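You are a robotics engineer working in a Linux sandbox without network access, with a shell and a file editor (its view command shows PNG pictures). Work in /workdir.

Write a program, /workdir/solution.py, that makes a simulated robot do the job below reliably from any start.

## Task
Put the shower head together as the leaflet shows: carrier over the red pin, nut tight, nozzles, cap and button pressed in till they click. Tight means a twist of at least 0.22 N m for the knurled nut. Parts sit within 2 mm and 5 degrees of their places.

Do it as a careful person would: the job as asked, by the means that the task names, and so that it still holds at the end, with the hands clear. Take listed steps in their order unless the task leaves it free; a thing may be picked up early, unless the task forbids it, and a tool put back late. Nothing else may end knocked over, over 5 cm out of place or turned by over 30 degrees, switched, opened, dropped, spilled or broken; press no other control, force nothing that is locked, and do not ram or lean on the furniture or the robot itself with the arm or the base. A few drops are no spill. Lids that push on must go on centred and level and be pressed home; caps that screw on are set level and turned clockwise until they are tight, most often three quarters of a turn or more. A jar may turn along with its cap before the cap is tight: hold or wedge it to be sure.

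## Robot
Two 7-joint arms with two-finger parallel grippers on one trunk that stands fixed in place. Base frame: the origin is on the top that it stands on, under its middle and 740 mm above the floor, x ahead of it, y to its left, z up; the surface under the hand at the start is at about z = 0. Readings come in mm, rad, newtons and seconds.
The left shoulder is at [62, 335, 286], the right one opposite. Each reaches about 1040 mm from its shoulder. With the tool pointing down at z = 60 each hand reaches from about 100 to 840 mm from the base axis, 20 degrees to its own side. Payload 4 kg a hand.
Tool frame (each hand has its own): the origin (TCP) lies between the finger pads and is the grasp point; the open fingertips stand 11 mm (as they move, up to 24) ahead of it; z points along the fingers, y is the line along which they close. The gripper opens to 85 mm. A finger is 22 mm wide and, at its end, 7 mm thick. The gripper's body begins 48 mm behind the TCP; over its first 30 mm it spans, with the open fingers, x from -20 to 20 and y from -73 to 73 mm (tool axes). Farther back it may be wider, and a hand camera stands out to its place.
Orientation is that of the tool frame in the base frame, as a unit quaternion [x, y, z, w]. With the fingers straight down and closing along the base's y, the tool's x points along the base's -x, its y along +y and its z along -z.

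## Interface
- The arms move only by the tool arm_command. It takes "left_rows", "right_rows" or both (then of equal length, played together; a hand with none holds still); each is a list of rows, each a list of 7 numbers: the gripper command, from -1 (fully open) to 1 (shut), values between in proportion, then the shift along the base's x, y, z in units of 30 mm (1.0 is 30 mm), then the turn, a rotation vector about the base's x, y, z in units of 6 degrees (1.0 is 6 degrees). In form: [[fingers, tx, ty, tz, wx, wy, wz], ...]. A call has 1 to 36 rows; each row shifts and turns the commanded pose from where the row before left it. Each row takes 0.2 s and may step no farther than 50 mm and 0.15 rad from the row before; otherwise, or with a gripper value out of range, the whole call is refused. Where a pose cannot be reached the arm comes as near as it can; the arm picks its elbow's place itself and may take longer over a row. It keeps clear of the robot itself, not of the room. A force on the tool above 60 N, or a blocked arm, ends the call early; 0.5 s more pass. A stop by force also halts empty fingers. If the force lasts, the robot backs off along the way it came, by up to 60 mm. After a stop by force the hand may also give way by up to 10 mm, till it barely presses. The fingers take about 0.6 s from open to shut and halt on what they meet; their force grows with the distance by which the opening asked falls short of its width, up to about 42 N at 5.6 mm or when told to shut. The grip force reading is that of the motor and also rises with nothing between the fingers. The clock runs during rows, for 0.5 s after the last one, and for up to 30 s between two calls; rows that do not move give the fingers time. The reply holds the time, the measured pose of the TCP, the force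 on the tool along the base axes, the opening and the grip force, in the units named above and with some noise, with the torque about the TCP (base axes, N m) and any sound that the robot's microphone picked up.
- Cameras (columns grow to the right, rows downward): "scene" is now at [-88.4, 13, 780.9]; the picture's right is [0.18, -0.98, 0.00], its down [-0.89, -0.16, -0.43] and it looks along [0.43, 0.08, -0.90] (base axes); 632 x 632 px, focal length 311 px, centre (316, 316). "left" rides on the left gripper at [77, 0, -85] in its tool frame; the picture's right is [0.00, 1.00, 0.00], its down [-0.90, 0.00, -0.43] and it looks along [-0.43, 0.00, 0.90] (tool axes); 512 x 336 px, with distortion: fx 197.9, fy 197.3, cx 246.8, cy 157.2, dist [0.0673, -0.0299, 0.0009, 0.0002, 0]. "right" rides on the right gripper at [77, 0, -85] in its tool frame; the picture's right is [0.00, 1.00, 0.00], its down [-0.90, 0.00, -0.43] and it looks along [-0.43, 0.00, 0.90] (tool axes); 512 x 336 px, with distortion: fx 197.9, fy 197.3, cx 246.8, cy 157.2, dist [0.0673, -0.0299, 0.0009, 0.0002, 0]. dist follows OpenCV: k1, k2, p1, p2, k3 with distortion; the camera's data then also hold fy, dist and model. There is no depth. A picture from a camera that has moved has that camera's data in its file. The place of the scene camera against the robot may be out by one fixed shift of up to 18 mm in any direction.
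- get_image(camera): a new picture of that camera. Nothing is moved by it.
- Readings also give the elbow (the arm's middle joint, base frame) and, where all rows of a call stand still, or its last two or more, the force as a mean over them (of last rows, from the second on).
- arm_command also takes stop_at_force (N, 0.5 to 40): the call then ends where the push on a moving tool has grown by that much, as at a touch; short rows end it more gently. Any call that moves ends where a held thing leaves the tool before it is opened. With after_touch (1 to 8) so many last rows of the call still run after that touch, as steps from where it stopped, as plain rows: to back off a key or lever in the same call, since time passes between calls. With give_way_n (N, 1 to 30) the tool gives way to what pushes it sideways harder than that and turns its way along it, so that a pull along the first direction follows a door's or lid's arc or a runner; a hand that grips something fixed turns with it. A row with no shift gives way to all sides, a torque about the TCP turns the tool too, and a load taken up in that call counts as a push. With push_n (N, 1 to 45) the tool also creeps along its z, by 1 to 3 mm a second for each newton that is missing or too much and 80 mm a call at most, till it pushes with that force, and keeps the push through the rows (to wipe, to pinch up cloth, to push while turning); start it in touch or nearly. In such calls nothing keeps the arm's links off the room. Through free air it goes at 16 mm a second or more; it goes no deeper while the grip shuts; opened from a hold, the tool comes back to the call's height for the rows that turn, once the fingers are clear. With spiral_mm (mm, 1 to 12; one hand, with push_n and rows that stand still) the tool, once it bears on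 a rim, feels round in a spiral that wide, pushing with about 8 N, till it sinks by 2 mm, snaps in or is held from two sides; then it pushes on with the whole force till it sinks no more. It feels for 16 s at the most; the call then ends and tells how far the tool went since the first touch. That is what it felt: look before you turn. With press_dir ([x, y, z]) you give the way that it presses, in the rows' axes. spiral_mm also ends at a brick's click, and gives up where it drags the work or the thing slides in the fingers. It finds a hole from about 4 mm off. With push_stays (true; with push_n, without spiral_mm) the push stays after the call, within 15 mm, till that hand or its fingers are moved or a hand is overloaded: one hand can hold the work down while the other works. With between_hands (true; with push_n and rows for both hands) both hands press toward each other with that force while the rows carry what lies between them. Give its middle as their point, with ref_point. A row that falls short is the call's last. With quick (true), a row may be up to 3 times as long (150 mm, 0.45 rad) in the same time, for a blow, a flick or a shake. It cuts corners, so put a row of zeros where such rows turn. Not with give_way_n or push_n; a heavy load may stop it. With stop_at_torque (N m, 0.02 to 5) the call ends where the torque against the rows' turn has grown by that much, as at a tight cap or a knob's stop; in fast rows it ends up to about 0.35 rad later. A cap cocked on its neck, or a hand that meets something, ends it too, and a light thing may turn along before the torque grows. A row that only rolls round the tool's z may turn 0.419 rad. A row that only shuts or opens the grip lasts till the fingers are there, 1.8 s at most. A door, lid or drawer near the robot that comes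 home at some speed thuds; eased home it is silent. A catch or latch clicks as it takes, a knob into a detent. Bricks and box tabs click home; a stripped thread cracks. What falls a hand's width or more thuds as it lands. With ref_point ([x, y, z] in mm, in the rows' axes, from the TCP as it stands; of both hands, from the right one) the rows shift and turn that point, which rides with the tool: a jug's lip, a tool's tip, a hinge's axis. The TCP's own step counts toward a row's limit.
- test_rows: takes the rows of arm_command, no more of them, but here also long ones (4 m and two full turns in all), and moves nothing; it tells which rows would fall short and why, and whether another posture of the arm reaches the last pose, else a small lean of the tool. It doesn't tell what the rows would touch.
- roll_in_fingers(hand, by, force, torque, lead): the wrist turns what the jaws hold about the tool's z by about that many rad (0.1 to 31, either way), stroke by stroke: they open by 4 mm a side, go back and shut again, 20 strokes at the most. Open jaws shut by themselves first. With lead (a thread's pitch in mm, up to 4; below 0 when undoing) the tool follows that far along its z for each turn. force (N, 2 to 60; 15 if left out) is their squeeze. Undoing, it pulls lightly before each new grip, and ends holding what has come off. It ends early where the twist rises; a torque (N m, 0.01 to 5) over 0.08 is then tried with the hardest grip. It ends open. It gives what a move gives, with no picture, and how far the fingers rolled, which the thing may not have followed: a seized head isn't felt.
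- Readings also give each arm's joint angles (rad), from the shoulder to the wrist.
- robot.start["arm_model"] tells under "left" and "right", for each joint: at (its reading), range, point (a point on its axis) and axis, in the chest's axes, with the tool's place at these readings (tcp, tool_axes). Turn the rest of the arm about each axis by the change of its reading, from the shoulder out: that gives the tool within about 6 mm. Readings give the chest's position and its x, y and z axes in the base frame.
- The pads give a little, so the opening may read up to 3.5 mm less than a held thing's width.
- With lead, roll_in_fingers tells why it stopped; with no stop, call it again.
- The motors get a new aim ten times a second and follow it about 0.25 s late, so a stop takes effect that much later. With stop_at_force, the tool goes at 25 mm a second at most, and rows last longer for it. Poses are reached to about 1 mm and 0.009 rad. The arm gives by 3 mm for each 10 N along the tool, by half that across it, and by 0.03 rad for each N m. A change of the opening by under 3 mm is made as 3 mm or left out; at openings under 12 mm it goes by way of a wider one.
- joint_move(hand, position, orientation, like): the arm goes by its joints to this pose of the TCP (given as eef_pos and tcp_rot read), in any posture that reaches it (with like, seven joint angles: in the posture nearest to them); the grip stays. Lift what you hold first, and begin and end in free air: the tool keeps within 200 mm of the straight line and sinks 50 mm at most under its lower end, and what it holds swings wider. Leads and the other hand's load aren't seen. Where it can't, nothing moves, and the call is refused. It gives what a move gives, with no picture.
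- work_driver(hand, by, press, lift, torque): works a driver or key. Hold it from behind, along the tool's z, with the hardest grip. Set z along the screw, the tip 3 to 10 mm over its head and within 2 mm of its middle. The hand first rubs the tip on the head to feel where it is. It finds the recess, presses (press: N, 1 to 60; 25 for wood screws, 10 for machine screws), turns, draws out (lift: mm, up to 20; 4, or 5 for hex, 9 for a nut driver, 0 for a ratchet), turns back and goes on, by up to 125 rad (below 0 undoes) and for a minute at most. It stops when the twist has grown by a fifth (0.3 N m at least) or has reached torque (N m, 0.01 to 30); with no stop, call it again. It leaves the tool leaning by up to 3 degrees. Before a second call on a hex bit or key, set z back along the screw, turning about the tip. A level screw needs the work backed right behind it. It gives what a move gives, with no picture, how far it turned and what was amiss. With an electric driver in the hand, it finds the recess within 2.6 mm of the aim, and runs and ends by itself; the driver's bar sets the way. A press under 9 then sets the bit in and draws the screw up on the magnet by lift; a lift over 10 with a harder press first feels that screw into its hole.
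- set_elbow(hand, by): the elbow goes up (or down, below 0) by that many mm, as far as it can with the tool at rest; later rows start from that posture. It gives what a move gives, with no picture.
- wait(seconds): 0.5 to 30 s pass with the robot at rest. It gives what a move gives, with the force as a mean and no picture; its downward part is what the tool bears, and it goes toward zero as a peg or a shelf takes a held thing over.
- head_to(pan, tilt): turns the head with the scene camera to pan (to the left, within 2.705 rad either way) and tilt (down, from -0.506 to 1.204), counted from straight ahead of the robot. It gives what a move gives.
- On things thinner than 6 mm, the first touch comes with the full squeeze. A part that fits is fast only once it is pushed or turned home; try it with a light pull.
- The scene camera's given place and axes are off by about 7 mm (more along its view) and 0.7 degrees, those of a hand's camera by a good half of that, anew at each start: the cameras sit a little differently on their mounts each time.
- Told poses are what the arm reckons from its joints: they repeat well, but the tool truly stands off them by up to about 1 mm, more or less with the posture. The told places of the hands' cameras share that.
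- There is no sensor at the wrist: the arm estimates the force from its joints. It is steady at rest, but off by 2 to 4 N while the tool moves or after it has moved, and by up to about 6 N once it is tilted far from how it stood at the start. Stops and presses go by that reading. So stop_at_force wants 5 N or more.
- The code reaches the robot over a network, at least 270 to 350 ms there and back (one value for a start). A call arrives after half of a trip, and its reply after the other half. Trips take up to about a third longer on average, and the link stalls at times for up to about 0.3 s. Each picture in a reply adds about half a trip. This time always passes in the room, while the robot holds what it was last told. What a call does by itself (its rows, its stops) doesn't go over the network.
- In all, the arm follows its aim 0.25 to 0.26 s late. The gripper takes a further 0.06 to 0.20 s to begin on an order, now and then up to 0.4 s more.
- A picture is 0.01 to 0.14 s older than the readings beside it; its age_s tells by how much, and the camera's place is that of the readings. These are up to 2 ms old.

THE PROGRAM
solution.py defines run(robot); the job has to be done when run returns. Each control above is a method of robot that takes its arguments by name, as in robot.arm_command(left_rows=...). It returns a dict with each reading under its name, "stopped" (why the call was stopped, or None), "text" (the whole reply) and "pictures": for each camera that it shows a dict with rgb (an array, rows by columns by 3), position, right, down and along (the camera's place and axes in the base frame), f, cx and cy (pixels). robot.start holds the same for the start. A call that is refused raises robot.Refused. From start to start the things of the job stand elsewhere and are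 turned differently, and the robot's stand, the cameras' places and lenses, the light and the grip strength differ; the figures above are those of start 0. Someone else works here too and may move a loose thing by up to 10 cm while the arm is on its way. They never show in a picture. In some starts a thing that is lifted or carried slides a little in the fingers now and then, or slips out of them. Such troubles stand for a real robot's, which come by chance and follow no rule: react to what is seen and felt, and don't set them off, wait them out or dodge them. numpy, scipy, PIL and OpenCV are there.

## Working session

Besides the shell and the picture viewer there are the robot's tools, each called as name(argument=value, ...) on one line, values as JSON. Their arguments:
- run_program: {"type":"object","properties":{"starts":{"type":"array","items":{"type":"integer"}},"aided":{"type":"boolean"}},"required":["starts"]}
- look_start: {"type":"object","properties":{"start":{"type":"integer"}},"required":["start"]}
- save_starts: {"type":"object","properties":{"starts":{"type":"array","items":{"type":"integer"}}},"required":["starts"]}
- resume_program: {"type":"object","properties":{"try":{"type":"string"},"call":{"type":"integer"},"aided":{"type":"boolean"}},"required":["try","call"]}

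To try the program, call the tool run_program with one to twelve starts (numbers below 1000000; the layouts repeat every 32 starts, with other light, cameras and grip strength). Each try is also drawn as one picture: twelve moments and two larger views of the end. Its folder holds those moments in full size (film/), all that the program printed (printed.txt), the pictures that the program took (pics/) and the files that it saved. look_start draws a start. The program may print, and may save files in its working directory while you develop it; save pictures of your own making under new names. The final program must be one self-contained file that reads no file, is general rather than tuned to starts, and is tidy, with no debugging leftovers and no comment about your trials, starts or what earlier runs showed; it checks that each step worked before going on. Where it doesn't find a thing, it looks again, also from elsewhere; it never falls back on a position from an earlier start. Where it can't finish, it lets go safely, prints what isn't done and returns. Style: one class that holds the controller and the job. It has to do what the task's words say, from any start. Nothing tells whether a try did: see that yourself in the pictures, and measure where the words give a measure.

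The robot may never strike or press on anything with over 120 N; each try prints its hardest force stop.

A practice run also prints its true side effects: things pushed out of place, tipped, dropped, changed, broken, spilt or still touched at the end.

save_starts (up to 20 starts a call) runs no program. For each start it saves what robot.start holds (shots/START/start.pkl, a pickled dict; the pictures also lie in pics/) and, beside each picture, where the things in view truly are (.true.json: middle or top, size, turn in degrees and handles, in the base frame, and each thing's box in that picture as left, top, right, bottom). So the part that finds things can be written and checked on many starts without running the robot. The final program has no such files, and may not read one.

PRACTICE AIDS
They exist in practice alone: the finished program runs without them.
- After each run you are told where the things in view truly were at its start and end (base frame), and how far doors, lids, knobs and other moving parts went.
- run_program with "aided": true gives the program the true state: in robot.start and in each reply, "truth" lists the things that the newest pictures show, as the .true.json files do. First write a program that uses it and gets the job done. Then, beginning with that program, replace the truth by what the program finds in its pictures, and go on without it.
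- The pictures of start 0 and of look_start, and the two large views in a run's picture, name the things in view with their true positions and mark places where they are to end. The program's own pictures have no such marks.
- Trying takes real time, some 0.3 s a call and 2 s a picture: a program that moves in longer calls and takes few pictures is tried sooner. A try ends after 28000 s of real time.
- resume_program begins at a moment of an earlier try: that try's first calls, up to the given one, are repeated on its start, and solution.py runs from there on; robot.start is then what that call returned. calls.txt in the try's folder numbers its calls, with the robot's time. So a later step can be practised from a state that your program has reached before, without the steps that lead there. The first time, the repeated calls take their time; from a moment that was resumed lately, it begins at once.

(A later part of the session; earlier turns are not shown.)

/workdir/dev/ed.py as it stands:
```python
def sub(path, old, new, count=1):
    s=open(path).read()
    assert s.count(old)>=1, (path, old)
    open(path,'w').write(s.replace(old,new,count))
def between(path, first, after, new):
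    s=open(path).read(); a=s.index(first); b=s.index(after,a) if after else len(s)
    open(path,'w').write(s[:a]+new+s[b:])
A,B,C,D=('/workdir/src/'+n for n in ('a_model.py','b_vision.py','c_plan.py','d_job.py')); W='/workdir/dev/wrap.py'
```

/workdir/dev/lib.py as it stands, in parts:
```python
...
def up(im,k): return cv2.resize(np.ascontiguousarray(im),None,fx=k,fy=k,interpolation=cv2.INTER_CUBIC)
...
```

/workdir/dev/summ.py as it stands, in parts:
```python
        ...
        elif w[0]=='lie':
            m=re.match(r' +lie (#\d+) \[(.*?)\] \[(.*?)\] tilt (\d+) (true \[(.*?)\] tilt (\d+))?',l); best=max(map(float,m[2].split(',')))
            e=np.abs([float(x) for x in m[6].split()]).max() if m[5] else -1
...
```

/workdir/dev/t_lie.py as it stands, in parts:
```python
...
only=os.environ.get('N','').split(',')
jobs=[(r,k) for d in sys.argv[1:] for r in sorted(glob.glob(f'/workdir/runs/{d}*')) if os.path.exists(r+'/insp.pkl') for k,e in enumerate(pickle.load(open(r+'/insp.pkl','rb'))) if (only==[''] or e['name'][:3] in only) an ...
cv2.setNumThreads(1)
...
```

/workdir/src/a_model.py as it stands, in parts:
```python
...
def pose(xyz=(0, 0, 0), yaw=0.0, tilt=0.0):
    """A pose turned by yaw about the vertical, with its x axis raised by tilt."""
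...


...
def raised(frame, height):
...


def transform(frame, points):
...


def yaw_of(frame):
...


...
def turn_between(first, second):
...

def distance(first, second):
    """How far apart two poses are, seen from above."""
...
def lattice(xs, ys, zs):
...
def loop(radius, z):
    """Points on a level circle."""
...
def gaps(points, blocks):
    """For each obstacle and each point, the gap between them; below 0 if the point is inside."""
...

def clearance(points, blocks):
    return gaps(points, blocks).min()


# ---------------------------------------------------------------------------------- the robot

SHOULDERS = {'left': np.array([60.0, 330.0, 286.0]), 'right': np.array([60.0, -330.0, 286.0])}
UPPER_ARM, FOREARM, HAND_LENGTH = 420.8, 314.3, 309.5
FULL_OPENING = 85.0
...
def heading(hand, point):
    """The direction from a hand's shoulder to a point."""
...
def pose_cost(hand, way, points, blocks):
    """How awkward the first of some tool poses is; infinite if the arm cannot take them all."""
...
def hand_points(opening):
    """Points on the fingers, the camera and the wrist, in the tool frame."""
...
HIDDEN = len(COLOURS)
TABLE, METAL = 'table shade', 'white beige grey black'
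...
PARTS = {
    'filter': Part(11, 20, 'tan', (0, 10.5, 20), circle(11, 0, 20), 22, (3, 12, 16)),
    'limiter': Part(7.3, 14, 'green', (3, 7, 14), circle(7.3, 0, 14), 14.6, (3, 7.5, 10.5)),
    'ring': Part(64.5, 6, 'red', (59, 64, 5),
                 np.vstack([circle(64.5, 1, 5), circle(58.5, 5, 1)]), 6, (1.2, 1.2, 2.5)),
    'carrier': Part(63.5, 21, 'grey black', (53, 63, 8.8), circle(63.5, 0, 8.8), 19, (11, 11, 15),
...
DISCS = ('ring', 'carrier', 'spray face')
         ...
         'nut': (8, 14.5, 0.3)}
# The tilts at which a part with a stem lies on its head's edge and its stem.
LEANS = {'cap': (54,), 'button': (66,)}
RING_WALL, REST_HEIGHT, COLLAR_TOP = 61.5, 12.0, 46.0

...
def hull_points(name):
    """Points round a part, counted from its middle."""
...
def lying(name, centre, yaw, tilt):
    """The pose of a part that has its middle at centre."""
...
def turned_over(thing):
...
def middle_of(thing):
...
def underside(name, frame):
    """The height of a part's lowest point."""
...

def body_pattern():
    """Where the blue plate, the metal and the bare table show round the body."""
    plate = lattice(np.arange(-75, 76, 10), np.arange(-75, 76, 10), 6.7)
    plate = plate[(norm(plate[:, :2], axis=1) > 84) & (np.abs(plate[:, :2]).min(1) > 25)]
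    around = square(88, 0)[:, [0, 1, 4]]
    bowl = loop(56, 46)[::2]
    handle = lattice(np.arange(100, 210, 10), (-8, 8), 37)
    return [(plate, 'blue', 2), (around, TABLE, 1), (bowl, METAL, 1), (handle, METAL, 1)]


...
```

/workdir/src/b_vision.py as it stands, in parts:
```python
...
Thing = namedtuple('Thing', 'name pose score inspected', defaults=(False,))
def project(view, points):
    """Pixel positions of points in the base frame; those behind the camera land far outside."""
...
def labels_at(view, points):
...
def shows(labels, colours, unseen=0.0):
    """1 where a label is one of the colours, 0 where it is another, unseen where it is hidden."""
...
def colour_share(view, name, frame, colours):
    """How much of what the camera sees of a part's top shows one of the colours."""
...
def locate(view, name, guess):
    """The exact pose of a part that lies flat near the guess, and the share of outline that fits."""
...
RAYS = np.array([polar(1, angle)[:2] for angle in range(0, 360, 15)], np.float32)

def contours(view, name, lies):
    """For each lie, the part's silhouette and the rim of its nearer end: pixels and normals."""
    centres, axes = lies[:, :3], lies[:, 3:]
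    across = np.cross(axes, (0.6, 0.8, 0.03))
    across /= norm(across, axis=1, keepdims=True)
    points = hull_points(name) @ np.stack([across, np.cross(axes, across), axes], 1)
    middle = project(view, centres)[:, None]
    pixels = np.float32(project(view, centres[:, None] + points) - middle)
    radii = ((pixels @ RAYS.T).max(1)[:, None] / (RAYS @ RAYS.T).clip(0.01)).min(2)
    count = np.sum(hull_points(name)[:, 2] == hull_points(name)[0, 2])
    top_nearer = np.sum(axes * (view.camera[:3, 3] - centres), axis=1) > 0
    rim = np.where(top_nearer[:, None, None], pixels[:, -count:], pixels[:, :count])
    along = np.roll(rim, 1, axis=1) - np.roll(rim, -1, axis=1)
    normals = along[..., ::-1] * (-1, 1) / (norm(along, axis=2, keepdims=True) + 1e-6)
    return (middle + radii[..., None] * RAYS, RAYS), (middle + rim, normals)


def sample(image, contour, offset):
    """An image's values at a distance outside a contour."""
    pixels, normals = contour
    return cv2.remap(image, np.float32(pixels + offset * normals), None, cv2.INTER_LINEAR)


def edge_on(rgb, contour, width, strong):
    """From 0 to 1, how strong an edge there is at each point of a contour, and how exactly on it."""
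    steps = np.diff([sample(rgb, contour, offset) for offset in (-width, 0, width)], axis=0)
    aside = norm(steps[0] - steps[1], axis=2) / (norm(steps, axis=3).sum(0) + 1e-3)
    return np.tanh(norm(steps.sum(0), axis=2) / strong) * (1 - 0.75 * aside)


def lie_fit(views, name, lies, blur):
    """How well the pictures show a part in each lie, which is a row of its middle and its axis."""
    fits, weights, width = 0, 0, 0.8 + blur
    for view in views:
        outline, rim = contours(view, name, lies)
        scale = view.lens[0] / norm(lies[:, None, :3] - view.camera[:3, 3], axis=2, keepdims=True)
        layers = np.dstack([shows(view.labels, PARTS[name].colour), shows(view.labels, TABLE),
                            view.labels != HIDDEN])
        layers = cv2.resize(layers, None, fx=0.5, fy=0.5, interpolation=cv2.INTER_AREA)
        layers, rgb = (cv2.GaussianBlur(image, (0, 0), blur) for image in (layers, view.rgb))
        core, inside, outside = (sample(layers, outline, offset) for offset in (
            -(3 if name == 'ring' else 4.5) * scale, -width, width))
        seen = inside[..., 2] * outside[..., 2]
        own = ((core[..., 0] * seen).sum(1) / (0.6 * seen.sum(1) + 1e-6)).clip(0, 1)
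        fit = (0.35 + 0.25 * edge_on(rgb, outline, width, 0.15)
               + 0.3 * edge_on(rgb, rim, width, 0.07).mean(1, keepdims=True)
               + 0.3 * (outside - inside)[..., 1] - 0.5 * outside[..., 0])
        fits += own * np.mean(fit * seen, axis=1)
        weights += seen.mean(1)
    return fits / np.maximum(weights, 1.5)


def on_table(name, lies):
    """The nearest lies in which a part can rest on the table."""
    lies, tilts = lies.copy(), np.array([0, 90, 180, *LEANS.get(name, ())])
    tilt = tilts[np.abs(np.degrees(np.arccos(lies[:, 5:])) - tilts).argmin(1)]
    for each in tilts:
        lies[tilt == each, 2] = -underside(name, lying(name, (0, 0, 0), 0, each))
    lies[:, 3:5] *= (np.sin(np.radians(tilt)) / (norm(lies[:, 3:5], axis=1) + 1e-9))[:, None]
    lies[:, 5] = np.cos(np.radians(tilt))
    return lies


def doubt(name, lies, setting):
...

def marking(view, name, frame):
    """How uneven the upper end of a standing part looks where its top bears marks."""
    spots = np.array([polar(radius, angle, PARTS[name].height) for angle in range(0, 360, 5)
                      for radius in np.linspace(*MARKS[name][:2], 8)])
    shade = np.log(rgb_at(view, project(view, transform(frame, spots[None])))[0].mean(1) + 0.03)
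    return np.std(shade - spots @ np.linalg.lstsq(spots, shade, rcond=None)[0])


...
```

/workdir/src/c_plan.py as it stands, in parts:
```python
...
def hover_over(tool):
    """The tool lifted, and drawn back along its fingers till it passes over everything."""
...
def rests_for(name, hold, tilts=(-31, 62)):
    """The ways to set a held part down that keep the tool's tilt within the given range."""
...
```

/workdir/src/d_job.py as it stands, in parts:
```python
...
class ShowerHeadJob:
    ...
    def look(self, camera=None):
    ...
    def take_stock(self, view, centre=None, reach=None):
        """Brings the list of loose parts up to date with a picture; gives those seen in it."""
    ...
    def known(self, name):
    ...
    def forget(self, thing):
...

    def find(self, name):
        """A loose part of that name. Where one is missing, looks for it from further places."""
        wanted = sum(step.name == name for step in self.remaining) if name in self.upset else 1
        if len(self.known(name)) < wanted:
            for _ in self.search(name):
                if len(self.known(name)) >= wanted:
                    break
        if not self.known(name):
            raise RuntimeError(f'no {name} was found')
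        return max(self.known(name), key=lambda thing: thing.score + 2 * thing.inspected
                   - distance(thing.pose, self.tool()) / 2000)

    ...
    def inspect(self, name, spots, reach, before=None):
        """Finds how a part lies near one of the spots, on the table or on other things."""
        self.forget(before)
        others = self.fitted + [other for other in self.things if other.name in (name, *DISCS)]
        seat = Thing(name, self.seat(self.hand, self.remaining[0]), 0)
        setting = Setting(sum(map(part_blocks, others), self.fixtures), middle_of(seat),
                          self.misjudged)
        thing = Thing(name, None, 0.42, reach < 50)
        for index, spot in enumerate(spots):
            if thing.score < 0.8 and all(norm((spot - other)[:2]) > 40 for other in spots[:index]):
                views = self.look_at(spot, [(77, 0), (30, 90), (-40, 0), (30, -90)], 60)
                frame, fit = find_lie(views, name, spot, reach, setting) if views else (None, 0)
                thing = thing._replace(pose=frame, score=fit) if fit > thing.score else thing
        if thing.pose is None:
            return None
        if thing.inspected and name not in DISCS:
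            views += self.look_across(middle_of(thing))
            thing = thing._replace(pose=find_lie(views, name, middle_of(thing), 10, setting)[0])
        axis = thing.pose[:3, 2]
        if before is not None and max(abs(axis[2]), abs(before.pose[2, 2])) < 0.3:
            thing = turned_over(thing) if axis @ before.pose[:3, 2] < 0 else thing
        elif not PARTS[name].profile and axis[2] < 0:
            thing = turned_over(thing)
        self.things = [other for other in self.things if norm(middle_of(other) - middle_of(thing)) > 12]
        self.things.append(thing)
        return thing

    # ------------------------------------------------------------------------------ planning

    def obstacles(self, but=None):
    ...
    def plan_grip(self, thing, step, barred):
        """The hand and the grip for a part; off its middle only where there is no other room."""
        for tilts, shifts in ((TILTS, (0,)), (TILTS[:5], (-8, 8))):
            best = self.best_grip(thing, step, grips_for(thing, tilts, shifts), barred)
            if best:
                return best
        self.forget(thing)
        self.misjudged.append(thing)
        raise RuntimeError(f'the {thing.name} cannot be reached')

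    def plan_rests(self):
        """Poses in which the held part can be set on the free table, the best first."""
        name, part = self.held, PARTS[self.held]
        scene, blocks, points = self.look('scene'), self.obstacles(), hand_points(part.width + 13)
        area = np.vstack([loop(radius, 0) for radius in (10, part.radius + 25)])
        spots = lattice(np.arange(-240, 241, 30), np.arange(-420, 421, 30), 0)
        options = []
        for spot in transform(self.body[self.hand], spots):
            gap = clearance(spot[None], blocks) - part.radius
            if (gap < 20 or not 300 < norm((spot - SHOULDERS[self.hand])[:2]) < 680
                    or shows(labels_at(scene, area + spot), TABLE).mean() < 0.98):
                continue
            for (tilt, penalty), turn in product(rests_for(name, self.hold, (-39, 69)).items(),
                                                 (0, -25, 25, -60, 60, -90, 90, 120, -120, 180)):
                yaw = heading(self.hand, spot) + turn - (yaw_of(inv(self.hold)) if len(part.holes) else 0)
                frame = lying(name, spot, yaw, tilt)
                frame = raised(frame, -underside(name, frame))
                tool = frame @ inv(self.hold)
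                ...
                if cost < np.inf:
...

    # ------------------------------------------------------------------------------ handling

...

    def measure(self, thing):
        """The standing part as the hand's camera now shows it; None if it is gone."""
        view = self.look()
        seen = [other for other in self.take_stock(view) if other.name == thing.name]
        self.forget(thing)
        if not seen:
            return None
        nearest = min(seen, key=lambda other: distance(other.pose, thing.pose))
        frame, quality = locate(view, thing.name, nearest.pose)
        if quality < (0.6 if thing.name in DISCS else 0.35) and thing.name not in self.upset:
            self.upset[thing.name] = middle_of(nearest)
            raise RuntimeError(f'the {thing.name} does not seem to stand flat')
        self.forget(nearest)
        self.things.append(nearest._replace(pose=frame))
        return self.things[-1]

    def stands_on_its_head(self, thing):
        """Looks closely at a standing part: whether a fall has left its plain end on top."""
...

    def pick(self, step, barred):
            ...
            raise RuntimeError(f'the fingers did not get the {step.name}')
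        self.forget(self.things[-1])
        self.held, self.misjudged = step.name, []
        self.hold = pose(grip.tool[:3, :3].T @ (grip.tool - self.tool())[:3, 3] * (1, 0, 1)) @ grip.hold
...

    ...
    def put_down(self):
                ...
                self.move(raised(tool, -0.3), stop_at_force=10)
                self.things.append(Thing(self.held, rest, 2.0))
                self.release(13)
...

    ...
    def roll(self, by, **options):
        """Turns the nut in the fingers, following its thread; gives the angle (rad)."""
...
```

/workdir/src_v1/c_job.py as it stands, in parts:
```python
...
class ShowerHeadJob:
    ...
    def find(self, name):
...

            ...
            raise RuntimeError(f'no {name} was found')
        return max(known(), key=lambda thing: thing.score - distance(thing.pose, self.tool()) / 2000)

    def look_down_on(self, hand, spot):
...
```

View /workdir/v/a.png

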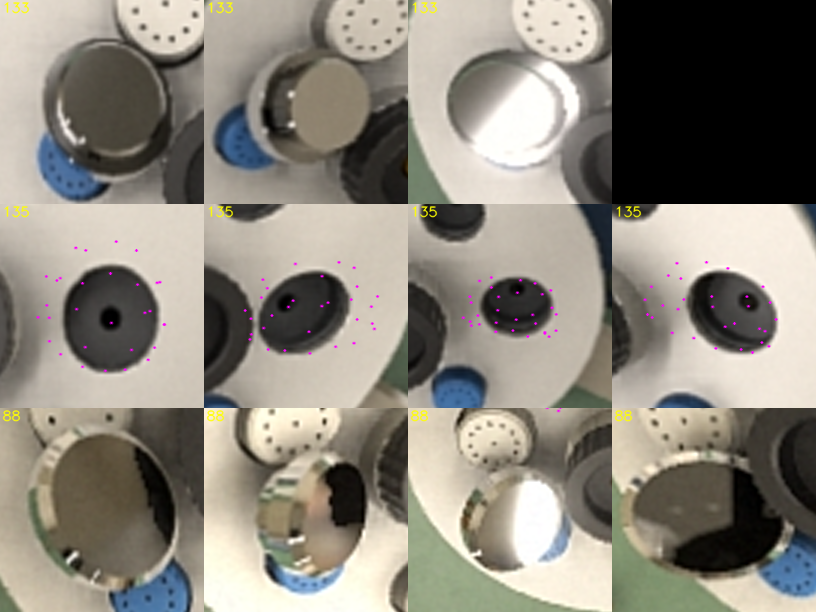

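```bash
cd /workdir; python3 - <<'E'
exec(open('/workdir/dev/ed.py').read())
between(A,"# The tilts at which a part with a stem","RING_WALL",'''# The tilts at which a part can lie on a level surface and be told from each other by its shape.
LIES = {'cap': (0, 54, 90, 180), 'button': (0, 66, 90, 180), **dict.fromkeys(DISCS, (0,))}
''')
sub(A,'''def clearance(points, blocks):
    return gaps(points, blocks).min()
''','''def clearance(points, blocks):
    return gaps(points, blocks).min()


def floor_under(points, blocks):
    """The height of the table, or of the highest obstacle, at each point."""
    return np.max((gaps(points * (1, 1, 0), blocks) < 0) * np.array(blocks)[:, -1:], axis=0)
''')
between(B,'def contours(view','def sample(','''def hulls(name, lies):
    """For each lie, which is a row of a part's middle and its axis, the points round the middle."""
    axes = lies[:, 3:]
    across = np.cross(axes, (0.6, 0.8, 0.03))
    across /= norm(across, axis=1, keepdims=True)
    return hull_points(name) @ np.stack([across, np.cross(axes, across), axes], 1)


def contours(view, name, lies):
    """For each lie, the part's silhouette and the rim of its nearer end: pixels and normals."""
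    centres, axes = lies[:, :3], lies[:, 3:]
    middle = project(view, centres)[:, None]
    pixels = np.float32(project(view, centres[:, None] + hulls(name, lies)) - middle)
    radii = ((pixels @ RAYS.T).max(1)[:, None] / (RAYS @ RAYS.T).clip(0.01)).min(2)
    count = np.sum(hull_points(name)[:, 2] == hull_points(name)[0, 2])
    top_nearer = np.sum(axes * (view.camera[:3, 3] - centres), axis=1) > 0
    rim = np.where(top_nearer[:, None, None], pixels[:, -count:], pixels[:, :count])
    along = np.roll(rim, 1, axis=1) - np.roll(rim, -1, axis=1)
    normals = along[..., ::-1] * (-1, 1) / (norm(along, axis=2, keepdims=True) + 1e-6)
    return (middle + radii[..., None] * RAYS, RAYS), (middle + rim, normals)


''')
between(B,'def edge_on(','def marking(','''def edge_on(rgb, contour, width, strong):
    """From 0 to 1, how strong an edge there is at each point of a contour, and how exact."""
    steps = np.diff([sample(rgb, contour, offset) for offset in (-width, 0, width)], axis=0)
    aside = norm(steps[0] - steps[1], axis=2) / (norm(steps, axis=3).sum(0) + 1e-3)
    strength = np.tanh(norm(steps.sum(0), axis=2) / strong)
    return strength, strength * (1 - 0.75 * aside)


def lie_fit(views, name, lies, blur):
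    """How well the pictures show a part in each lie, by its colour and its edges."""
    fits, weights, width = 0, 0, 0.8 + blur
    for view in views:
        outline, rim = contours(view, name, lies)
        scale = view.lens[0] / norm(lies[:, None, :3] - view.camera[:3, 3], axis=2, keepdims=True)
        layers = np.dstack([shows(view.labels, PARTS[name].colour), shows(view.labels, TABLE),
                            view.labels != HIDDEN])
        layers = cv2.resize(layers, None, fx=0.5, fy=0.5, interpolation=cv2.INTER_AREA)
        layers, rgb = (cv2.GaussianBlur(image, (0, 0), blur) for image in (layers, view.rgb))
        core, inside, outside = (sample(layers, outline, offset) for offset in (
            -(3 if name == 'ring' else 4.5) * scale, -width, width))
        seen = inside[..., 2] * outside[..., 2]
        own = ((core[..., 0] * seen).sum(1) / (0.6 * seen.sum(1) + 1e-6)).clip(0, 1)
        strength, exact = edge_on(rgb, outline, width, 0.15)
        fit = (0.35 + 0.25 * exact + 0.3 * edge_on(rgb, rim, width, 0.07)[1].mean(1, keepdims=True)
               + 0.3 * (outside - inside)[..., 1] - 0.5 * outside[..., 0] * (1 - 0.7 * strength))
        fits += own * np.mean(fit * seen, axis=1)
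        weights += seen.mean(1)
    return fits / np.maximum(weights, 1.5)


def doubt(name, lies, setting):
    """What speaks against each lie: it has proved wrong, is sunk in an obstacle or in mid-air."""
    part, centres = PARTS[name], lies[:, :3]
    against = sum(0.1 * (norm(centres - middle_of(thing), axis=1) < 7)
                  * (np.abs(lies[:, 3:] @ thing.pose[:3, 2]) > 0.9) for thing in setting.misjudged)
    if name in DISCS:
        return against
    core = (centres[:, None] + 0.6 * hulls(name, lies)[:, ::3]).reshape(-1, 3)
    room = np.minimum(gaps(core, setting.blocks).min(0), core[:, 2]).reshape(len(lies), -1).min(1)
    astray = norm(centres - setting.seat, axis=1) > 10
    return against + 0.05 * np.maximum(-1 - room, room - 0.5 * part.radius - 4).clip(0) * astray


def settle(name, lies, blocks, tilt):
    """Makes lies rest at a tilt on what is under them; without a tilt, keeps discs face up."""
    if tilt is not None:
        lies[:, 3:5] *= np.sin(np.radians(tilt)) / (norm(lies[:, 3:5], axis=1)[:, None] + 1e-9)
        lies[:, 5] = np.cos(np.radians(tilt))
        lies[:, 2] = (0 if name in DISCS else floor_under(lies[:, :3], blocks)) - underside(
            name, lying(name, (0, 0, 0), 0, tilt))
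    elif name in DISCS:
        lies[lies[:, 5] < 0.5 * norm(lies[:, 3:], axis=1), 5] = 4
    lies[:, 3:] /= norm(lies[:, 3:], axis=1, keepdims=True)


def best_lie(views, name, centre, reach, setting, tilt):
    """The pose within reach of centre that fits best, resting at a tilt or free, and its fit."""
    random, radius = np.random.default_rng(0), PARTS[name].radius
    count = int(1500 + reach ** 2 * (1.5 if tilt is None else 0.5))
    lies = np.hstack([centre + random.uniform(-reach, reach, (count, 3)),
                      random.normal(size=(count, 3))])
    lies[:, 2] = (random.uniform(3, 80, count) if name in DISCS else
                  random.uniform(0, radius + 10, count) + floor_under(lies[:, :3], setting.blocks))
    for spread in (4, 4, 3, 3, 2, 2, 1.5, 1.5, 1, 0.7, 0.5, 0.3):
        settle(name, lies, setting.blocks, tilt)
        fits = lie_fit(views, name, lies, max(0.7 * spread, 0.6))
        order = np.argsort(-fits)[:600]
        lies, fits = lies[order], fits[order] - doubt(name, lies[order], setting)
        lies = lies[np.argsort(-fits)]
        _, distinct = np.unique(np.round(lies[:, :3] / (2 * spread)), axis=0, return_index=True)
        best = lies[np.sort(distinct)[:32]]
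        fresh = np.repeat(best, 640 // len(best), 0)
        fresh += spread * random.normal(size=fresh.shape) / np.repeat([1, radius], 3)
        fresh[::4, 3:] = random.normal(size=fresh[::4, 3:].shape)
        lies = np.vstack([best, fresh])
    x, y, z = best[0, 3:]
    yaw, tilt = np.degrees([np.arctan2(-y, -x), np.arccos(z)])
    return lying(name, best[0, :3], yaw, tilt), fits.max()


def find_lie(views, name, centre, reach, setting):
    """A part that may lie in any way within reach of centre: its likeliest pose, and its fit."""
    free, free_fit = best_lie(views, name, centre, reach, setting, None)
    resting, resting_fit = max((best_lie(views, name, centre, reach, setting, tilt)
                                for tilt in LIES.get(name, (0, 90))), key=lambda lie: lie[1])
    if resting_fit > free_fit - (0.12 if underside(name, free) < 4 else 0.04):
        return resting, resting_fit
    return free, free_fit


''')
# job
sub(D,"key=lambda thing: thing.score + 2 * thing.inspected\n                   - distance(thing.pose, self.tool()) / 2000)","\n                   key=lambda thing: thing.score - distance(thing.pose, self.tool()) / 2000)")
sub(D,"max(self.known(name), \n","max(self.known(name),\n")
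sub(D,'''        self.things.append(thing)
        return thing

    # ---''','''        self.things.append(thing._replace(score=thing.score + 2))
        return self.things[-1]

    # ---''')
between(D,"    def measure(self, thing):","    def stands_on_its_head",'''    def measure(self, thing):
        """The standing part as the hand's camera now shows it; None if it is gone."""
        name, view = thing.name, self.look()
        seen = [other for other in self.take_stock(view) if other.name == name]
        self.forget(thing)
        if thing.inspected and colour_share(view, name, thing.pose, TABLE) < 0.5:
            seen = [thing]
        if not seen:
            return None
        nearest = min(seen, key=lambda other: distance(other.pose, thing.pose))
        frame, quality = locate(view, name, nearest.pose)
        if quality < (0.6 if name in DISCS else 0.35) and name not in self.upset:
            self.upset[name] = middle_of(nearest)
            raise RuntimeError(f'the {name} does not seem to stand flat')
        return self.note(nearest._replace(pose=frame))

''')
sub(D,'''        self.things = [other for other in self.things if norm(middle_of(other) - middle_of(thing)) > 12]
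        self.things.append(thing._replace(score=thing.score + 2))
        return self.things[-1]
''','''        return self.note(thing._replace(score=thing.score + 2))
''')
sub(D,'''    def find(self, name):''','''    def note(self, thing):
        """Enters a part in the list, instead of what was thought to lie in its place."""
        self.things = [other for other in self.things
                       if norm(middle_of(other) - middle_of(thing)) > 12] + [thing]
        return thing

    def find(self, name):''')
sub(D,'''                    self.forget(thing)
                    thing = turned_over(thing)
                    self.things.append(thing)
''','''                    thing = self.note(turned_over(thing))
''')
sub(D,'''        self.forget(thing)
        self.things.append(thing._replace(score=2.0, inspected=False))
''','''        thing = self.note(thing._replace(score=2.0, inspected=False))
''')
sub(D,"        self.forget(self.things[-1])\n","        self.forget(thing)\n")
sub(D,"self.things.append(Thing(self.held, rest, 2.0))","self.note(Thing(self.held, rest, 2.0))")
between(D,"    def plan_rests(self):","    # ------------------------------------------------------------------------------ handling",'''    def free_spots(self, radius):
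        """Places on the bare table, each with a penalty for being cramped or awkward to reach."""
        scene, blocks = self.look('scene'), self.obstacles()
        area = np.vstack([loop(10, 0), loop(radius + 25, 0)])
        spots = lattice(np.arange(-240, 241, 30), np.arange(-420, 421, 30), 0)
        for spot in transform(self.body[self.hand], spots):
            gap = clearance(spot[None], blocks) - radius
            awkward = abs(norm((spot - SHOULDERS[self.hand])[:2]) - 490)
            bare = shows(labels_at(scene, area + spot), TABLE).mean() > 0.98
            if gap > 20 and awkward < 190 and bare:
                yield spot, max(60 - gap, 0) / 2 + max(awkward - 50, 0) / 8

    def plan_rests(self):
        """Tool poses that set the held part on the table, with the part's pose; the best first."""
        name, part = self.held, PARTS[self.held]
        blocks, points, options = self.obstacles(), hand_points(part.width + 13), []
        own_yaw = yaw_of(inv(self.hold)) if len(part.holes) else 0
        for (spot, cramped), (tilt, penalty), turn in product(
                self.free_spots(part.radius), rests_for(name, self.hold, (-39, 69)).items(),
                (0, -25, 25, -60, 60, -90, 90, 120, -120, 180)):
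            yaw = heading(self.hand, spot) + turn - own_yaw
            tool = on_table(name, spot, yaw, tilt) @ inv(self.hold)
            tool = raised(tool, max(-transform(tool, hand_points(part.width))[:, 2].min(), 0))
            cost = (pose_cost(self.hand, [raised(tool, 1.5), hover_over(tool)], points, blocks)
                    + cramped + penalty + distance(tool, self.tool()) / 100
                    + norm(turn_between(self.tool(), tool)) / 20)
            if cost < np.inf:
                options.append((cost, tool, on_table(name, spot, yaw, tilt * (abs(tilt) > 40))))
        return [option[1:] for option in sorted(options, key=lambda option: option[0])]

''')
sub(A,'''def body_pattern():''','''def on_table(name, spot, yaw, tilt):
    """The pose of a part that touches the table, with its middle over a spot."""
    frame = lying(name, spot, yaw, tilt)
    return raised(frame, -underside(name, frame))


def body_pattern():''')
sub('/workdir/dev/summ.py',"best=max(map(float,m[2].split(',')))","best=max(map(float,m[2].split(',')))")
E
sed -i "s/and not ('021' in r and k>35)\]/and not ('021' in r and k>35) and k in eval(os.environ.get('KS','range(999)'))]/" dev/t_lie.py; export OMP_NUM_THREADS=1; time KS="[0,1,2,3,8,9,10,11,12,13,18,20,21,23,25,26,27,28,29,38,39,40,52,53,54,56,79,82,83,84,85,88,89,90,91,104,105,106,107,108,109]" ALL=1 python3 dev/t_lie.py 025_start0 | cut -c1-3,15-
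```

```text
   #0 filt R105 0.70 tilt 90 true 90 z37 err [0 0 0]
XX #1 filt R105 0.68 tilt 90 absent FALSE [334.  45.  37.]
   #2 filt R35 0.69 tilt 90 true 90 z37 err [0 0 0]
   #3 filt R10 0.68 tilt 90 true 90 z37 err [0 0 0]
   #8 limi R105 0.78 tilt 145 true 90 z33 err [1 1 1]
XX #9 limi R105 0.67 tilt 0 absent FALSE [341.  18.  34.]
XX #10 limi R35 0.78 tilt 152 true 90 z33 err [0 1 2]
   #11 limi R10 0.74 tilt 90 true 90 z33 err [ 0  0 -1]
   #12 limi R35 0.75 tilt 90 true 90 z33 err [ 1  0 -1]
   #13 limi R10 0.76 tilt 90 true 90 z33 err [ 2  0 -1]
   #18 ring R105 0.83 tilt 28 true 28 z33 err [1 0 0]
   #20 carr R105 0.80 tilt 34 true 34 z44 err [ 2  0 -1]
XX #21 carr R105 0.42 tilt 0 true 34 z44 err [ -1 102  34]
   #23 carr R35 0.78 tilt 34 true 34 z44 err [ 2  0 -1]
   #25 rain R105 0.78 tilt 0 true 0 z64 err [0 0 1]
   #26 rain R105 0.71 tilt 0 true 0 z64 err [0 0 1]
   #27 rain R105 0.57 tilt 0 true 0 z64 err [0 0 1]
   #28 rain R35 0.76 tilt 0 true 0 z64 err [0 0 1]
   #29 rain R10 0.78 tilt 0 true 0 z64 err [0 0 1]
   #38 rain R105 0.73 tilt 0 true 0 z64 err [0 1 1]
XX #39 rain R105 0.53 tilt 90 absent FALSE [353.  67.  77.]
   #40 rain R35 0.74 tilt 0 true 0 z64 err [0 1 1]
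   #52 jet  R105 0.89 tilt 0 true 0 z9 err [0 1 0]
   #53 jet  R35 0.89 tilt 0 true 0 z9 err [0 1 0]
   #54 jet  R10 0.90 tilt 0 true 0 z9 err [0 1 0]
   #56 jet  R105 0.60 tilt 0 true 0 z9 err [0 1 0]
   #79 spra R105 0.91 tilt 30 true 30 z46 err [1 1 0]
   #82 nut R105 0.67 tilt 6 true 4 z73 err [0 0 0]
   #83 nut R105 0.40 tilt 90 absent
   #84 nut R35 0.64 tilt 175 true 4 z73 err [ 0  0 -1]
   #85 nut R10 0.62 tilt 4 true 4 z73 err [0 0 0]
   #88 cap R105 0.49 tilt 54 true 36 z73 err [ 1 -5  0]
XX #89 cap R105 0.60 tilt 90 absent FALSE [330.  82.  74.]
XX #90 cap R35 0.52 tilt 90 absent FALSE [346.  86.  74.]
XX #91 cap R10 0.48 tilt 180 true 36 z73 err [-6 -5  6]
   #104 butt R35 1.00 tilt 90 true 90 z11 err [ 2 -1  1]
   #105 butt R10 0.98 tilt 90 true 90 z11 err [ 1 -1  1]
   #106 butt R105 0.73 tilt 180 true 89 z45 err [ 1  0 -1]
XX #107 butt R105 0.67 tilt 90 absent FALSE [430.  51.  48.]
XX #108 butt R35 0.72 tilt 180 true 89 z45 err [ 2  0 -1]
XX #109 butt R10 0.72 tilt 180 true 89 z45 err [ 1 -1 -1]
30 [0.49 0.62 0.75]
real	1m48.625s
user	3m5.651s
sys	0m5.310s
```

```bash
cd /workdir && ls && wc -l src/*.py && cat dev/build.sh && cat src/a_model.py
```

```text
dev
pics
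runs
shots
solution.py
src
src_v1
src_v2
start0
v
  362 src/a_model.py
  400 src/b_vision.py
  102 src/c_plan.py
  664 src/d_job.py
 1528 total
#!/bin/bash
# build.sh [final | extra.py]
cd /workdir
cat src/a_model.py src/b_vision.py src/c_plan.py src/d_job.py > solution.py
if [ "$1" != final ]; then
  printf '\n\nEXTRA_TRACE = ()\nALWAYS_MARK = True\ndef MAIN(job): job.run()\n' >> solution.py
  [ -n "$1" ] && cat $1 >> solution.py
  cat dev/wrap.py >> solution.py
fi
python3 -c "import ast;ast.parse(open('solution.py').read())"; python3 -m pyflakes solution.py 2>/dev/null | head
"""Puts the shower head together in the order of its leaflet.

Lengths are in mm and angles in degrees. A pose is a 4x4 matrix. A part's own frame lies in the
middle of its underside; the body's frame lies on the table under the stud, x along the handle.
"""
from collections import namedtuple
from functools import lru_cache
from itertools import product

import cv2
import numpy as np
from numpy.linalg import inv, norm
from scipy.ndimage import gaussian_filter1d
from scipy.optimize import least_squares
from scipy.spatial.transform import Rotation

# ---------------------------------------------------------------------------------- geometry

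DOWN = np.diag([1.0, -1.0, -1.0, 1.0])


def pose(xyz=(0, 0, 0), yaw=0.0, tilt=0.0):
    """A pose turned by yaw about the vertical, with its x axis raised by tilt."""
    cy, cp = np.cos(np.radians([yaw, tilt]))
    sy, sp = np.sin(np.radians([yaw, tilt]))
    return np.array([[cy * cp, -sy, -cy * sp, xyz[0]], [sy * cp, cy, -sy * sp, xyz[1]],
                     [sp, 0, cp, xyz[2]], [0, 0, 0, 1]])


def nudge(change):
    """The pose for a shift and a rotation vector, given as six numbers."""
    result = pose(change[:3])
    result[:3, :3] = Rotation.from_rotvec(change[3:6], degrees=True).as_matrix()
    return result


def raised(frame, height):
    return pose((0, 0, height)) @ frame


def transform(frame, points):
    return np.asarray(points, float) @ frame[:3, :3].T + frame[:3, 3]


def yaw_of(frame):
    return np.degrees(np.arctan2(frame[1, 0], frame[0, 0]))


def tilt_of(frame):
    return np.degrees(np.arccos(np.clip(frame[2, 2], -1, 1)))


def turn_between(first, second):
    return Rotation.from_matrix(second[:3, :3] @ first[:3, :3].T).as_rotvec(degrees=True)


def distance(first, second):
    """How far apart two poses are, seen from above."""
    return norm(first[:2, 3] - second[:2, 3])


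def polar(radius, angle, z=0.0):
    return radius * np.cos(np.radians(angle)), radius * np.sin(np.radians(angle)), z


def lattice(xs, ys, zs):
    return np.stack(np.meshgrid(xs, ys, zs, indexing='ij'), -1).reshape(-1, 3).astype(float)


def circle(radius, near_z, far_z=None, at=(0, 0), sign=0):
    """Outline rows: x, y, outward normal, height on the camera's side and on the other, sign.

    The sign is 1 where the picture is brighter outside the line, -1 where darker, else 0.
    """
    angles = np.linspace(0, 2 * np.pi, int(12 + 1.2 * radius), endpoint=False)
    normals = np.stack([np.cos(angles), np.sin(angles)], 1)
    rest = np.tile([near_z, near_z if far_z is None else far_z, sign], (len(angles), 1))
    return np.hstack([at[:2] + radius * normals, normals, rest])


def loop(radius, z):
    """Points on a level circle."""
    return circle(radius, z)[:, [0, 1, 4]]


def square(half, z):
    sides = ((1, 0), (0, 1), (-1, 0), (0, -1))
    return np.array([[half * nx - s * ny, half * ny + s * nx, nx, ny, z, z, 0]
                     for nx, ny in sides for s in np.linspace(-0.9, 0.9, 18) * half])


def block(frame, x, y, top, half=(0, 0), radius=0, bore=-1e3):
    """An obstacle that stands on the table: a box with rounded sides, a cylinder or a tube."""
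    return [*transform(frame, (x, y, 0))[:2], np.radians(yaw_of(frame)), *half, radius, bore, top]


def gaps(points, blocks):
    """For each obstacle and each point, the gap between them; below 0 if the point is inside."""
    x, y, yaw, half_x, half_y, radius, bore, top = np.array(blocks).T[:, :, None]
    dx, dy = points[:, 0] - x, points[:, 1] - y
    along = np.abs(dx * np.cos(yaw) + dy * np.sin(yaw)) - half_x
    across = np.abs(dy * np.cos(yaw) - dx * np.sin(yaw)) - half_y
    beside = np.hypot(along.clip(0), across.clip(0)) + np.maximum(along, across).clip(None, 0)
    return np.maximum(np.maximum(beside - radius, bore - beside), points[:, 2] - top)


def clearance(points, blocks):
    return gaps(points, blocks).min()


def floor_under(points, blocks):
    """The height of the table, or of the highest obstacle, at each point."""
    return np.max((gaps(points * (1, 1, 0), blocks) < 0) * np.array(blocks)[:, -1:], axis=0)


# ---------------------------------------------------------------------------------- the robot

SHOULDERS = {'left': np.array([60.0, 330.0, 286.0]), 'right': np.array([60.0, -330.0, 286.0])}
UPPER_ARM, FOREARM, HAND_LENGTH = 420.8, 314.3, 309.5
FULL_OPENING = 85.0
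FINGER_HALF_WIDTH = 11.0


def posture(hand, tool):
    """Joint angles (rad) for a tool pose with the elbow straight up; None if out of reach."""
    side = 1 if hand == 'left' else -1
    wrist = tool[:3, 3] - HAND_LENGTH * tool[:3, 2] - SHOULDERS[hand]
    span, azimuth = norm(wrist), np.arctan2(wrist[1], wrist[0])
    if not 265 < span < 724:
        return None
    elbow = np.arccos((span ** 2 - UPPER_ARM ** 2 - FOREARM ** 2) / (2 * UPPER_ARM * FOREARM))
    lift = np.arccos(wrist[2] / span) - np.arctan2(FOREARM * np.sin(elbow),
                                                   UPPER_ARM + FOREARM * np.cos(elbow))
    forearm = Rotation.from_euler('ZY', [azimuth, lift + elbow]).as_matrix()
    rest = forearm.T @ tool[:3, :3] @ np.diag([-1.0, -1.0, 1.0])
    twist, bend, roll = Rotation.from_matrix(rest).as_euler('ZYZ')
    if abs(twist) > np.pi / 2:
        twist, bend, roll = twist - np.sign(twist) * np.pi, -bend, roll - np.sign(roll) * np.pi
    if abs(azimuth) > 2.0 or abs(bend) > 1.95 or abs(roll) > 2.8:
        return None
    return np.array([-side * azimuth, lift, 0, elbow, side * twist, bend, side * roll])


def tool_at(hand, angles):
    """The tool pose for some joint angles (rad)."""
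    side = 1 if hand == 'left' else -1
    azimuth, lift, swivel, elbow, twist, bend, roll = np.degrees(angles)
    return (pose(SHOULDERS[hand], -side * azimuth, -lift)
            @ pose((0, 0, UPPER_ARM), side * swivel, -elbow)
            @ pose((0, 0, FOREARM), side * twist, -bend)
            @ pose((0, 0, HAND_LENGTH), side * roll + 180))


def summit(start, goal, rise):
    """The posture halfway between two others, raised at the shoulder by rise (rad)."""
    return (start + goal) / 2 - (0, rise, 0, 0, 0, 0, 0)


def rise_between(hand, start, goal, points, blocks):
    """The rise that a joint move needs halfway, so that the tool's points clear the obstacles."""
    def room(angles):
        return gaps(transform(tool_at(hand, angles), points), blocks).min(1)

    needed = np.minimum(room(start), room(goal)).clip(None, 25) - 6
    lacks = {}
    for rise in (0, 0.12, 0.25, 0.4):
        way = np.linspace([start, goal], summit(start, goal, rise), 12).reshape(-1, 7)
        lacks[rise] = max(np.max(needed - room(angles)) for angles in way)
        if lacks[rise] < 0:
            break
    return min(lacks, key=lacks.get)


def heading(hand, point):
    """The direction from a hand's shoulder to a point."""
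    away = point - SHOULDERS[hand]
    return np.degrees(np.arctan2(away[1], away[0]))


def pose_cost(hand, way, points, blocks):
    """How awkward the first of some tool poses is; infinite if the arm cannot take them all."""
    postures = []
    for tool in way:
        postures.append(posture(hand, tool))
        if postures[-1] is None:
            return np.inf
    points = np.vstack([transform(tool, points) for tool in way])
    room = gaps(points, blocks).min(1)
    if min(room.min(), points[:, 2].min()) < 0.8:
        return np.inf
    _, _, _, elbow, twist, _, roll = postures[0]
    return 3 * np.sum((12 - room).clip(0)) + abs(roll) + 4 * abs(twist) + 20 * max(0.7 - elbow, 0)


def fingertip(opening):
    """How far the fingertips stand ahead of the TCP; they swing forward as they close."""
    return np.sqrt(56.8 ** 2 - (opening / 2 - 5.5) ** 2) - 32.1


def finger_sections(opening):
    """Cross-sections of a finger, from its tip back: z, half width, inner y and outer y."""
    tip, inner = fingertip(opening), opening / 2
    return [(tip, 11, inner, inner + 7), (tip - 5, 11, inner, inner + 8),
            (tip - 8, 11, inner, inner + 13), (tip - 26, 11, inner, inner + 14),
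            (tip - 36, 19, inner, inner + 28), (-48, 20, min(inner, 12), min(inner + 56, 73)),
            (-78, 20, 0, 73)]


@lru_cache
def hand_points(opening):
    """Points on the fingers, the camera and the wrist, in the tool frame."""
    fingers = [lattice(np.linspace(-half, half, 5), (-outer, -inner, inner, outer), z)
               for z, half, inner, outer in finger_sections(opening)]
    camera = lattice((50, 100), (-48, 0, 48), (-125, -70))
    wrist = [polar(47, angle, z) for angle in range(0, 360, 30) for z in range(-330, -70, 50)]
    return np.vstack(fingers + [camera, wrist])


# ---------------------------------------------------------------------------------- the parts

# A pixel's colour is (log green/red, log green/blue, log brightness), less that of the table.
COLOURS = {'table': (0, 0, 0), 'shade': (0, 0, -0.7), 'green': (0.38, 0.28, -0.3),
           'blue': (0.18, -0.42, -0.2), 'orange': (-0.6, 0.5, 0), 'red': (-0.7, 0, -0.4),
           'wood': (-0.45, 0.25, -0.2), 'tan': (-0.25, 0.1, 0.25), 'white': (-0.17, -0.14, 0.55),
           'beige': (-0.2, -0.06, 0.05), 'grey': (-0.16, -0.17, -0.25),
           'black': (-0.17, -0.14, -1.0)}
HIDDEN = len(COLOURS)
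TABLE, METAL = 'table shade', 'white beige grey black'

RAIN_POCKETS = [polar(40, angle) for angle in (30, 150, 270)]
JET_POCKETS = [polar(40, angle) for angle in (90, 210, 330)]
INLET, BUTTON_HOLE, PIN = (33.7, 0), (119, 0), (-49.2, 0)
PIN_HOLE = circle(4, 8.8, at=PIN, sign=1)


def pockets(rain_radius, jet_radius, z):
    return np.vstack([circle(rain_radius, z, at=at, sign=1) for at in RAIN_POCKETS]
                     + [circle(jet_radius, z, at=at, sign=1) for at in JET_POCKETS])


# band: the radii and height of the top's coloured area; rim and holes: outlines;
# hubs: discs (radius, z) that hide what lies behind them; width: between the fingers;
# grip: the least, the usual and the greatest height of the fingertips in a grip;
# profile: the circles (radius, z) that bound a part that is no plain cylinder
Part = namedtuple('Part', 'radius height colour band rim width grip holes hubs profile',
                  defaults=((), (), ()))
PARTS = {
    'filter': Part(11, 20, 'tan', (0, 10.5, 20), circle(11, 0, 20), 22, (3, 12, 16)),
    'limiter': Part(7.3, 14, 'green', (3, 7, 14), circle(7.3, 0, 14), 14.6, (3, 7.5, 10.5)),
    'ring': Part(64.5, 6, 'red', (59, 64, 5),
                 np.vstack([circle(64.5, 1, 5), circle(58.5, 5, 1)]), 6, (1.2, 1.2, 2.5)),
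    'carrier': Part(63.5, 21, 'grey black', (53, 63, 8.8), circle(63.5, 0, 8.8), 19, (11, 11, 15),
                    pockets(11.7, 9.7, 8.8), [(10.5, 21)], [(63.5, 0), (63.5, 8.8)]),
    'rain nozzle': Part(11, 17, 'white', (0, 10.5, 17), circle(11, 0, 17), 22, (3, 8, 13)),
    'jet nozzle': Part(8.8, 17, 'blue', (0, 8.5, 17), circle(8.8, 0, 17), 17.6, (3, 8, 13)),
    'spray face': Part(68.5, 28.3, 'white', (54, 68, 19.6), circle(68.5, 0, 19.6), 35.4, (21, 21, 24),
                       pockets(11.85, 9.8, 19.6), [(19, 28.3)], [(68.5, 0), (68.5, 19.6)]),
    'nut': Part(18, 11.7, 'black grey', (7, 17.5, 11.7), circle(17.8, 0, 11.7), 35.5, (3, 3, 8.5)),
    'cap': Part(15, 14, 'beige grey black tan', (0, 13, 14), circle(13, 14), 30, (3, 5, 9),
                profile=[(11.8, 0), (15, 6.5), (15, 12.5), (13.5, 14)]),
    'button': Part(10.5, 15.3, 'orange wood', (0, 10, 14), circle(10.5, 7, 13), 21, (3, 5, 9.5),
                   profile=[(7.9, 0), (10.5, 4.5), (10.5, 15), (9, 15.3)]),
}
DISCS = ('ring', 'carrier', 'spray face')
# The radii between which a top shows a recess or holes, where the underside is plain,
# and how uneven they make it look in a blurred picture.
MARKS = {'filter': (5, 9, 0.15), 'rain nozzle': (5, 8.5, 0.035), 'jet nozzle': (3.5, 6.6, 0.032),
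         'nut': (8, 14.5, 0.3)}
# The tilts at which a part can lie on a level surface and be told from each other by its shape.
LIES = {'cap': (0, 54, 90, 180), 'button': (0, 66, 90, 180), **dict.fromkeys(DISCS, (0,))}
RING_WALL, REST_HEIGHT, COLLAR_TOP = 61.5, 12.0, 46.0

BODY_OUTLINE = np.vstack(
    [circle(54, 46, sign=1), circle(58, 46), square(80, 6.7), circle(11.55, 25.5, at=INLET, sign=1)]
    + [circle(3.7, 9.5, at=at, sign=-1) for at in product((-68, 68), repeat=2)])


@lru_cache
def hull_points(name):
    """Points round a part, counted from its middle."""
    part = PARTS[name]
    profile = part.profile or [(part.radius, 0), (part.radius, part.height)]
    return np.array([polar(radius, angle, z - part.height / 2) for radius, z in profile
                     for angle in range(0, 360, 10 if name in DISCS else 24)])


def outer_points(name):
    """Points round a part in its own frame."""
    return hull_points(name) + (0, 0, PARTS[name].height / 2)


def lying(name, centre, yaw, tilt):
    """The pose of a part that has its middle at centre."""
    return pose(centre, yaw, tilt) @ pose((0, 0, -PARTS[name].height / 2))


def turned_over(thing):
    return thing._replace(pose=thing.pose @ pose((0, 0, PARTS[thing.name].height), 0, 180))


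def middle_of(thing):
    return transform(thing.pose, (0, 0, PARTS[thing.name].height / 2))


def underside(name, frame):
    """The height of a part's lowest point."""
    return transform(frame, outer_points(name))[:, 2].min()


def on_table(name, spot, yaw, tilt):
    """The pose of a part that touches the table, with its middle over a spot."""
    frame = lying(name, spot, yaw, tilt)
    return raised(frame, -underside(name, frame))


def body_pattern():
    """Where the blue plate, the metal and the bare table show round the body."""
    plate = lattice(np.arange(-75, 76, 10), np.arange(-75, 76, 10), 6.7)
    plate = plate[(norm(plate[:, :2], axis=1) > 84) & (np.abs(plate[:, :2]).min(1) > 25)]
    around = square(88, 0)[:, [0, 1, 4]]
    bowl = loop(56, 46)[::2]
    handle = lattice(np.arange(100, 210, 10), (-8, 8), 37)
    return [(plate, 'blue', 2), (around, TABLE, 1), (bowl, METAL, 1), (handle, METAL, 1)]


def leaflet_pattern():
    """Where paper and table show; the frame lies in the middle of the sheet's lower edge."""
    across, slope = np.linspace(-200, 200, 21), pose(tilt=63)
    sheet = transform(slope, lattice((15, 60, 150, 280), across, 0))
    ends = transform(slope, lattice(np.arange(10, 290, 30), (-222, 222), 0))
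    return [(sheet, METAL, 3), (lattice(-12, across, 0), TABLE, 1), (ends, TABLE, 1)]


def body_blocks(body):
    """The plate and its screws, the bowl, its wall, the stud, the pin and the handle."""
    return [block(body, 0, 0, 7, half=(80, 80)),
            *(block(body, *at, 10, radius=5) for at in product((-68, 68), repeat=2)),
            block(body, 0, 0, 26.5, radius=70), block(body, 0, 0, 40, radius=70, bore=54),
            block(body, 0, 0, COLLAR_TOP, radius=58, bore=54), block(body, 0, 0, 46, radius=8),
            block(body, 0, 0, 73, radius=5), block(body, *PIN, 56, radius=5),
            block(body, 145, 0, 38, half=(80, 16)), block(body, 172, 0, 22, half=(19, 26))]


def part_blocks(thing):
    name, frame, (x, y, _) = thing.name, thing.pose, middle_of(thing)
    points = transform(frame, outer_points(name))
    radius = norm(points[:, :2] - (x, y), axis=1).max()
    bore = 58 if name == 'ring' else -1e3
    return [block(pose(), x, y, points[:, 2].max(), radius=radius, bore=bore),
            *(block(frame, 0, 0, frame[2, 3] + top, radius=hub) for hub, top in PARTS[name].hubs)]


def leaflet_blocks(leaflet):
    """The sloping leaflet, and all that is behind it."""
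    return [*(block(leaflet, (195 + front) / 2, 0, 2 * front + 27, half=((195 - front) / 2, 230))
              for front in np.arange(0, 135, 13.5)), block(leaflet, 700, 0, 2000, half=(500, 2000))]


LOOSE_PARTS = block(pose(), 0, 0, 45, radius=3000)
ROBOT_BLOCKS = [block(pose(), x, y, 900, radius=radius)
                for x, y, radius in ((0, 0, 62), (60, 330, 68), (60, -330, 68))]
```

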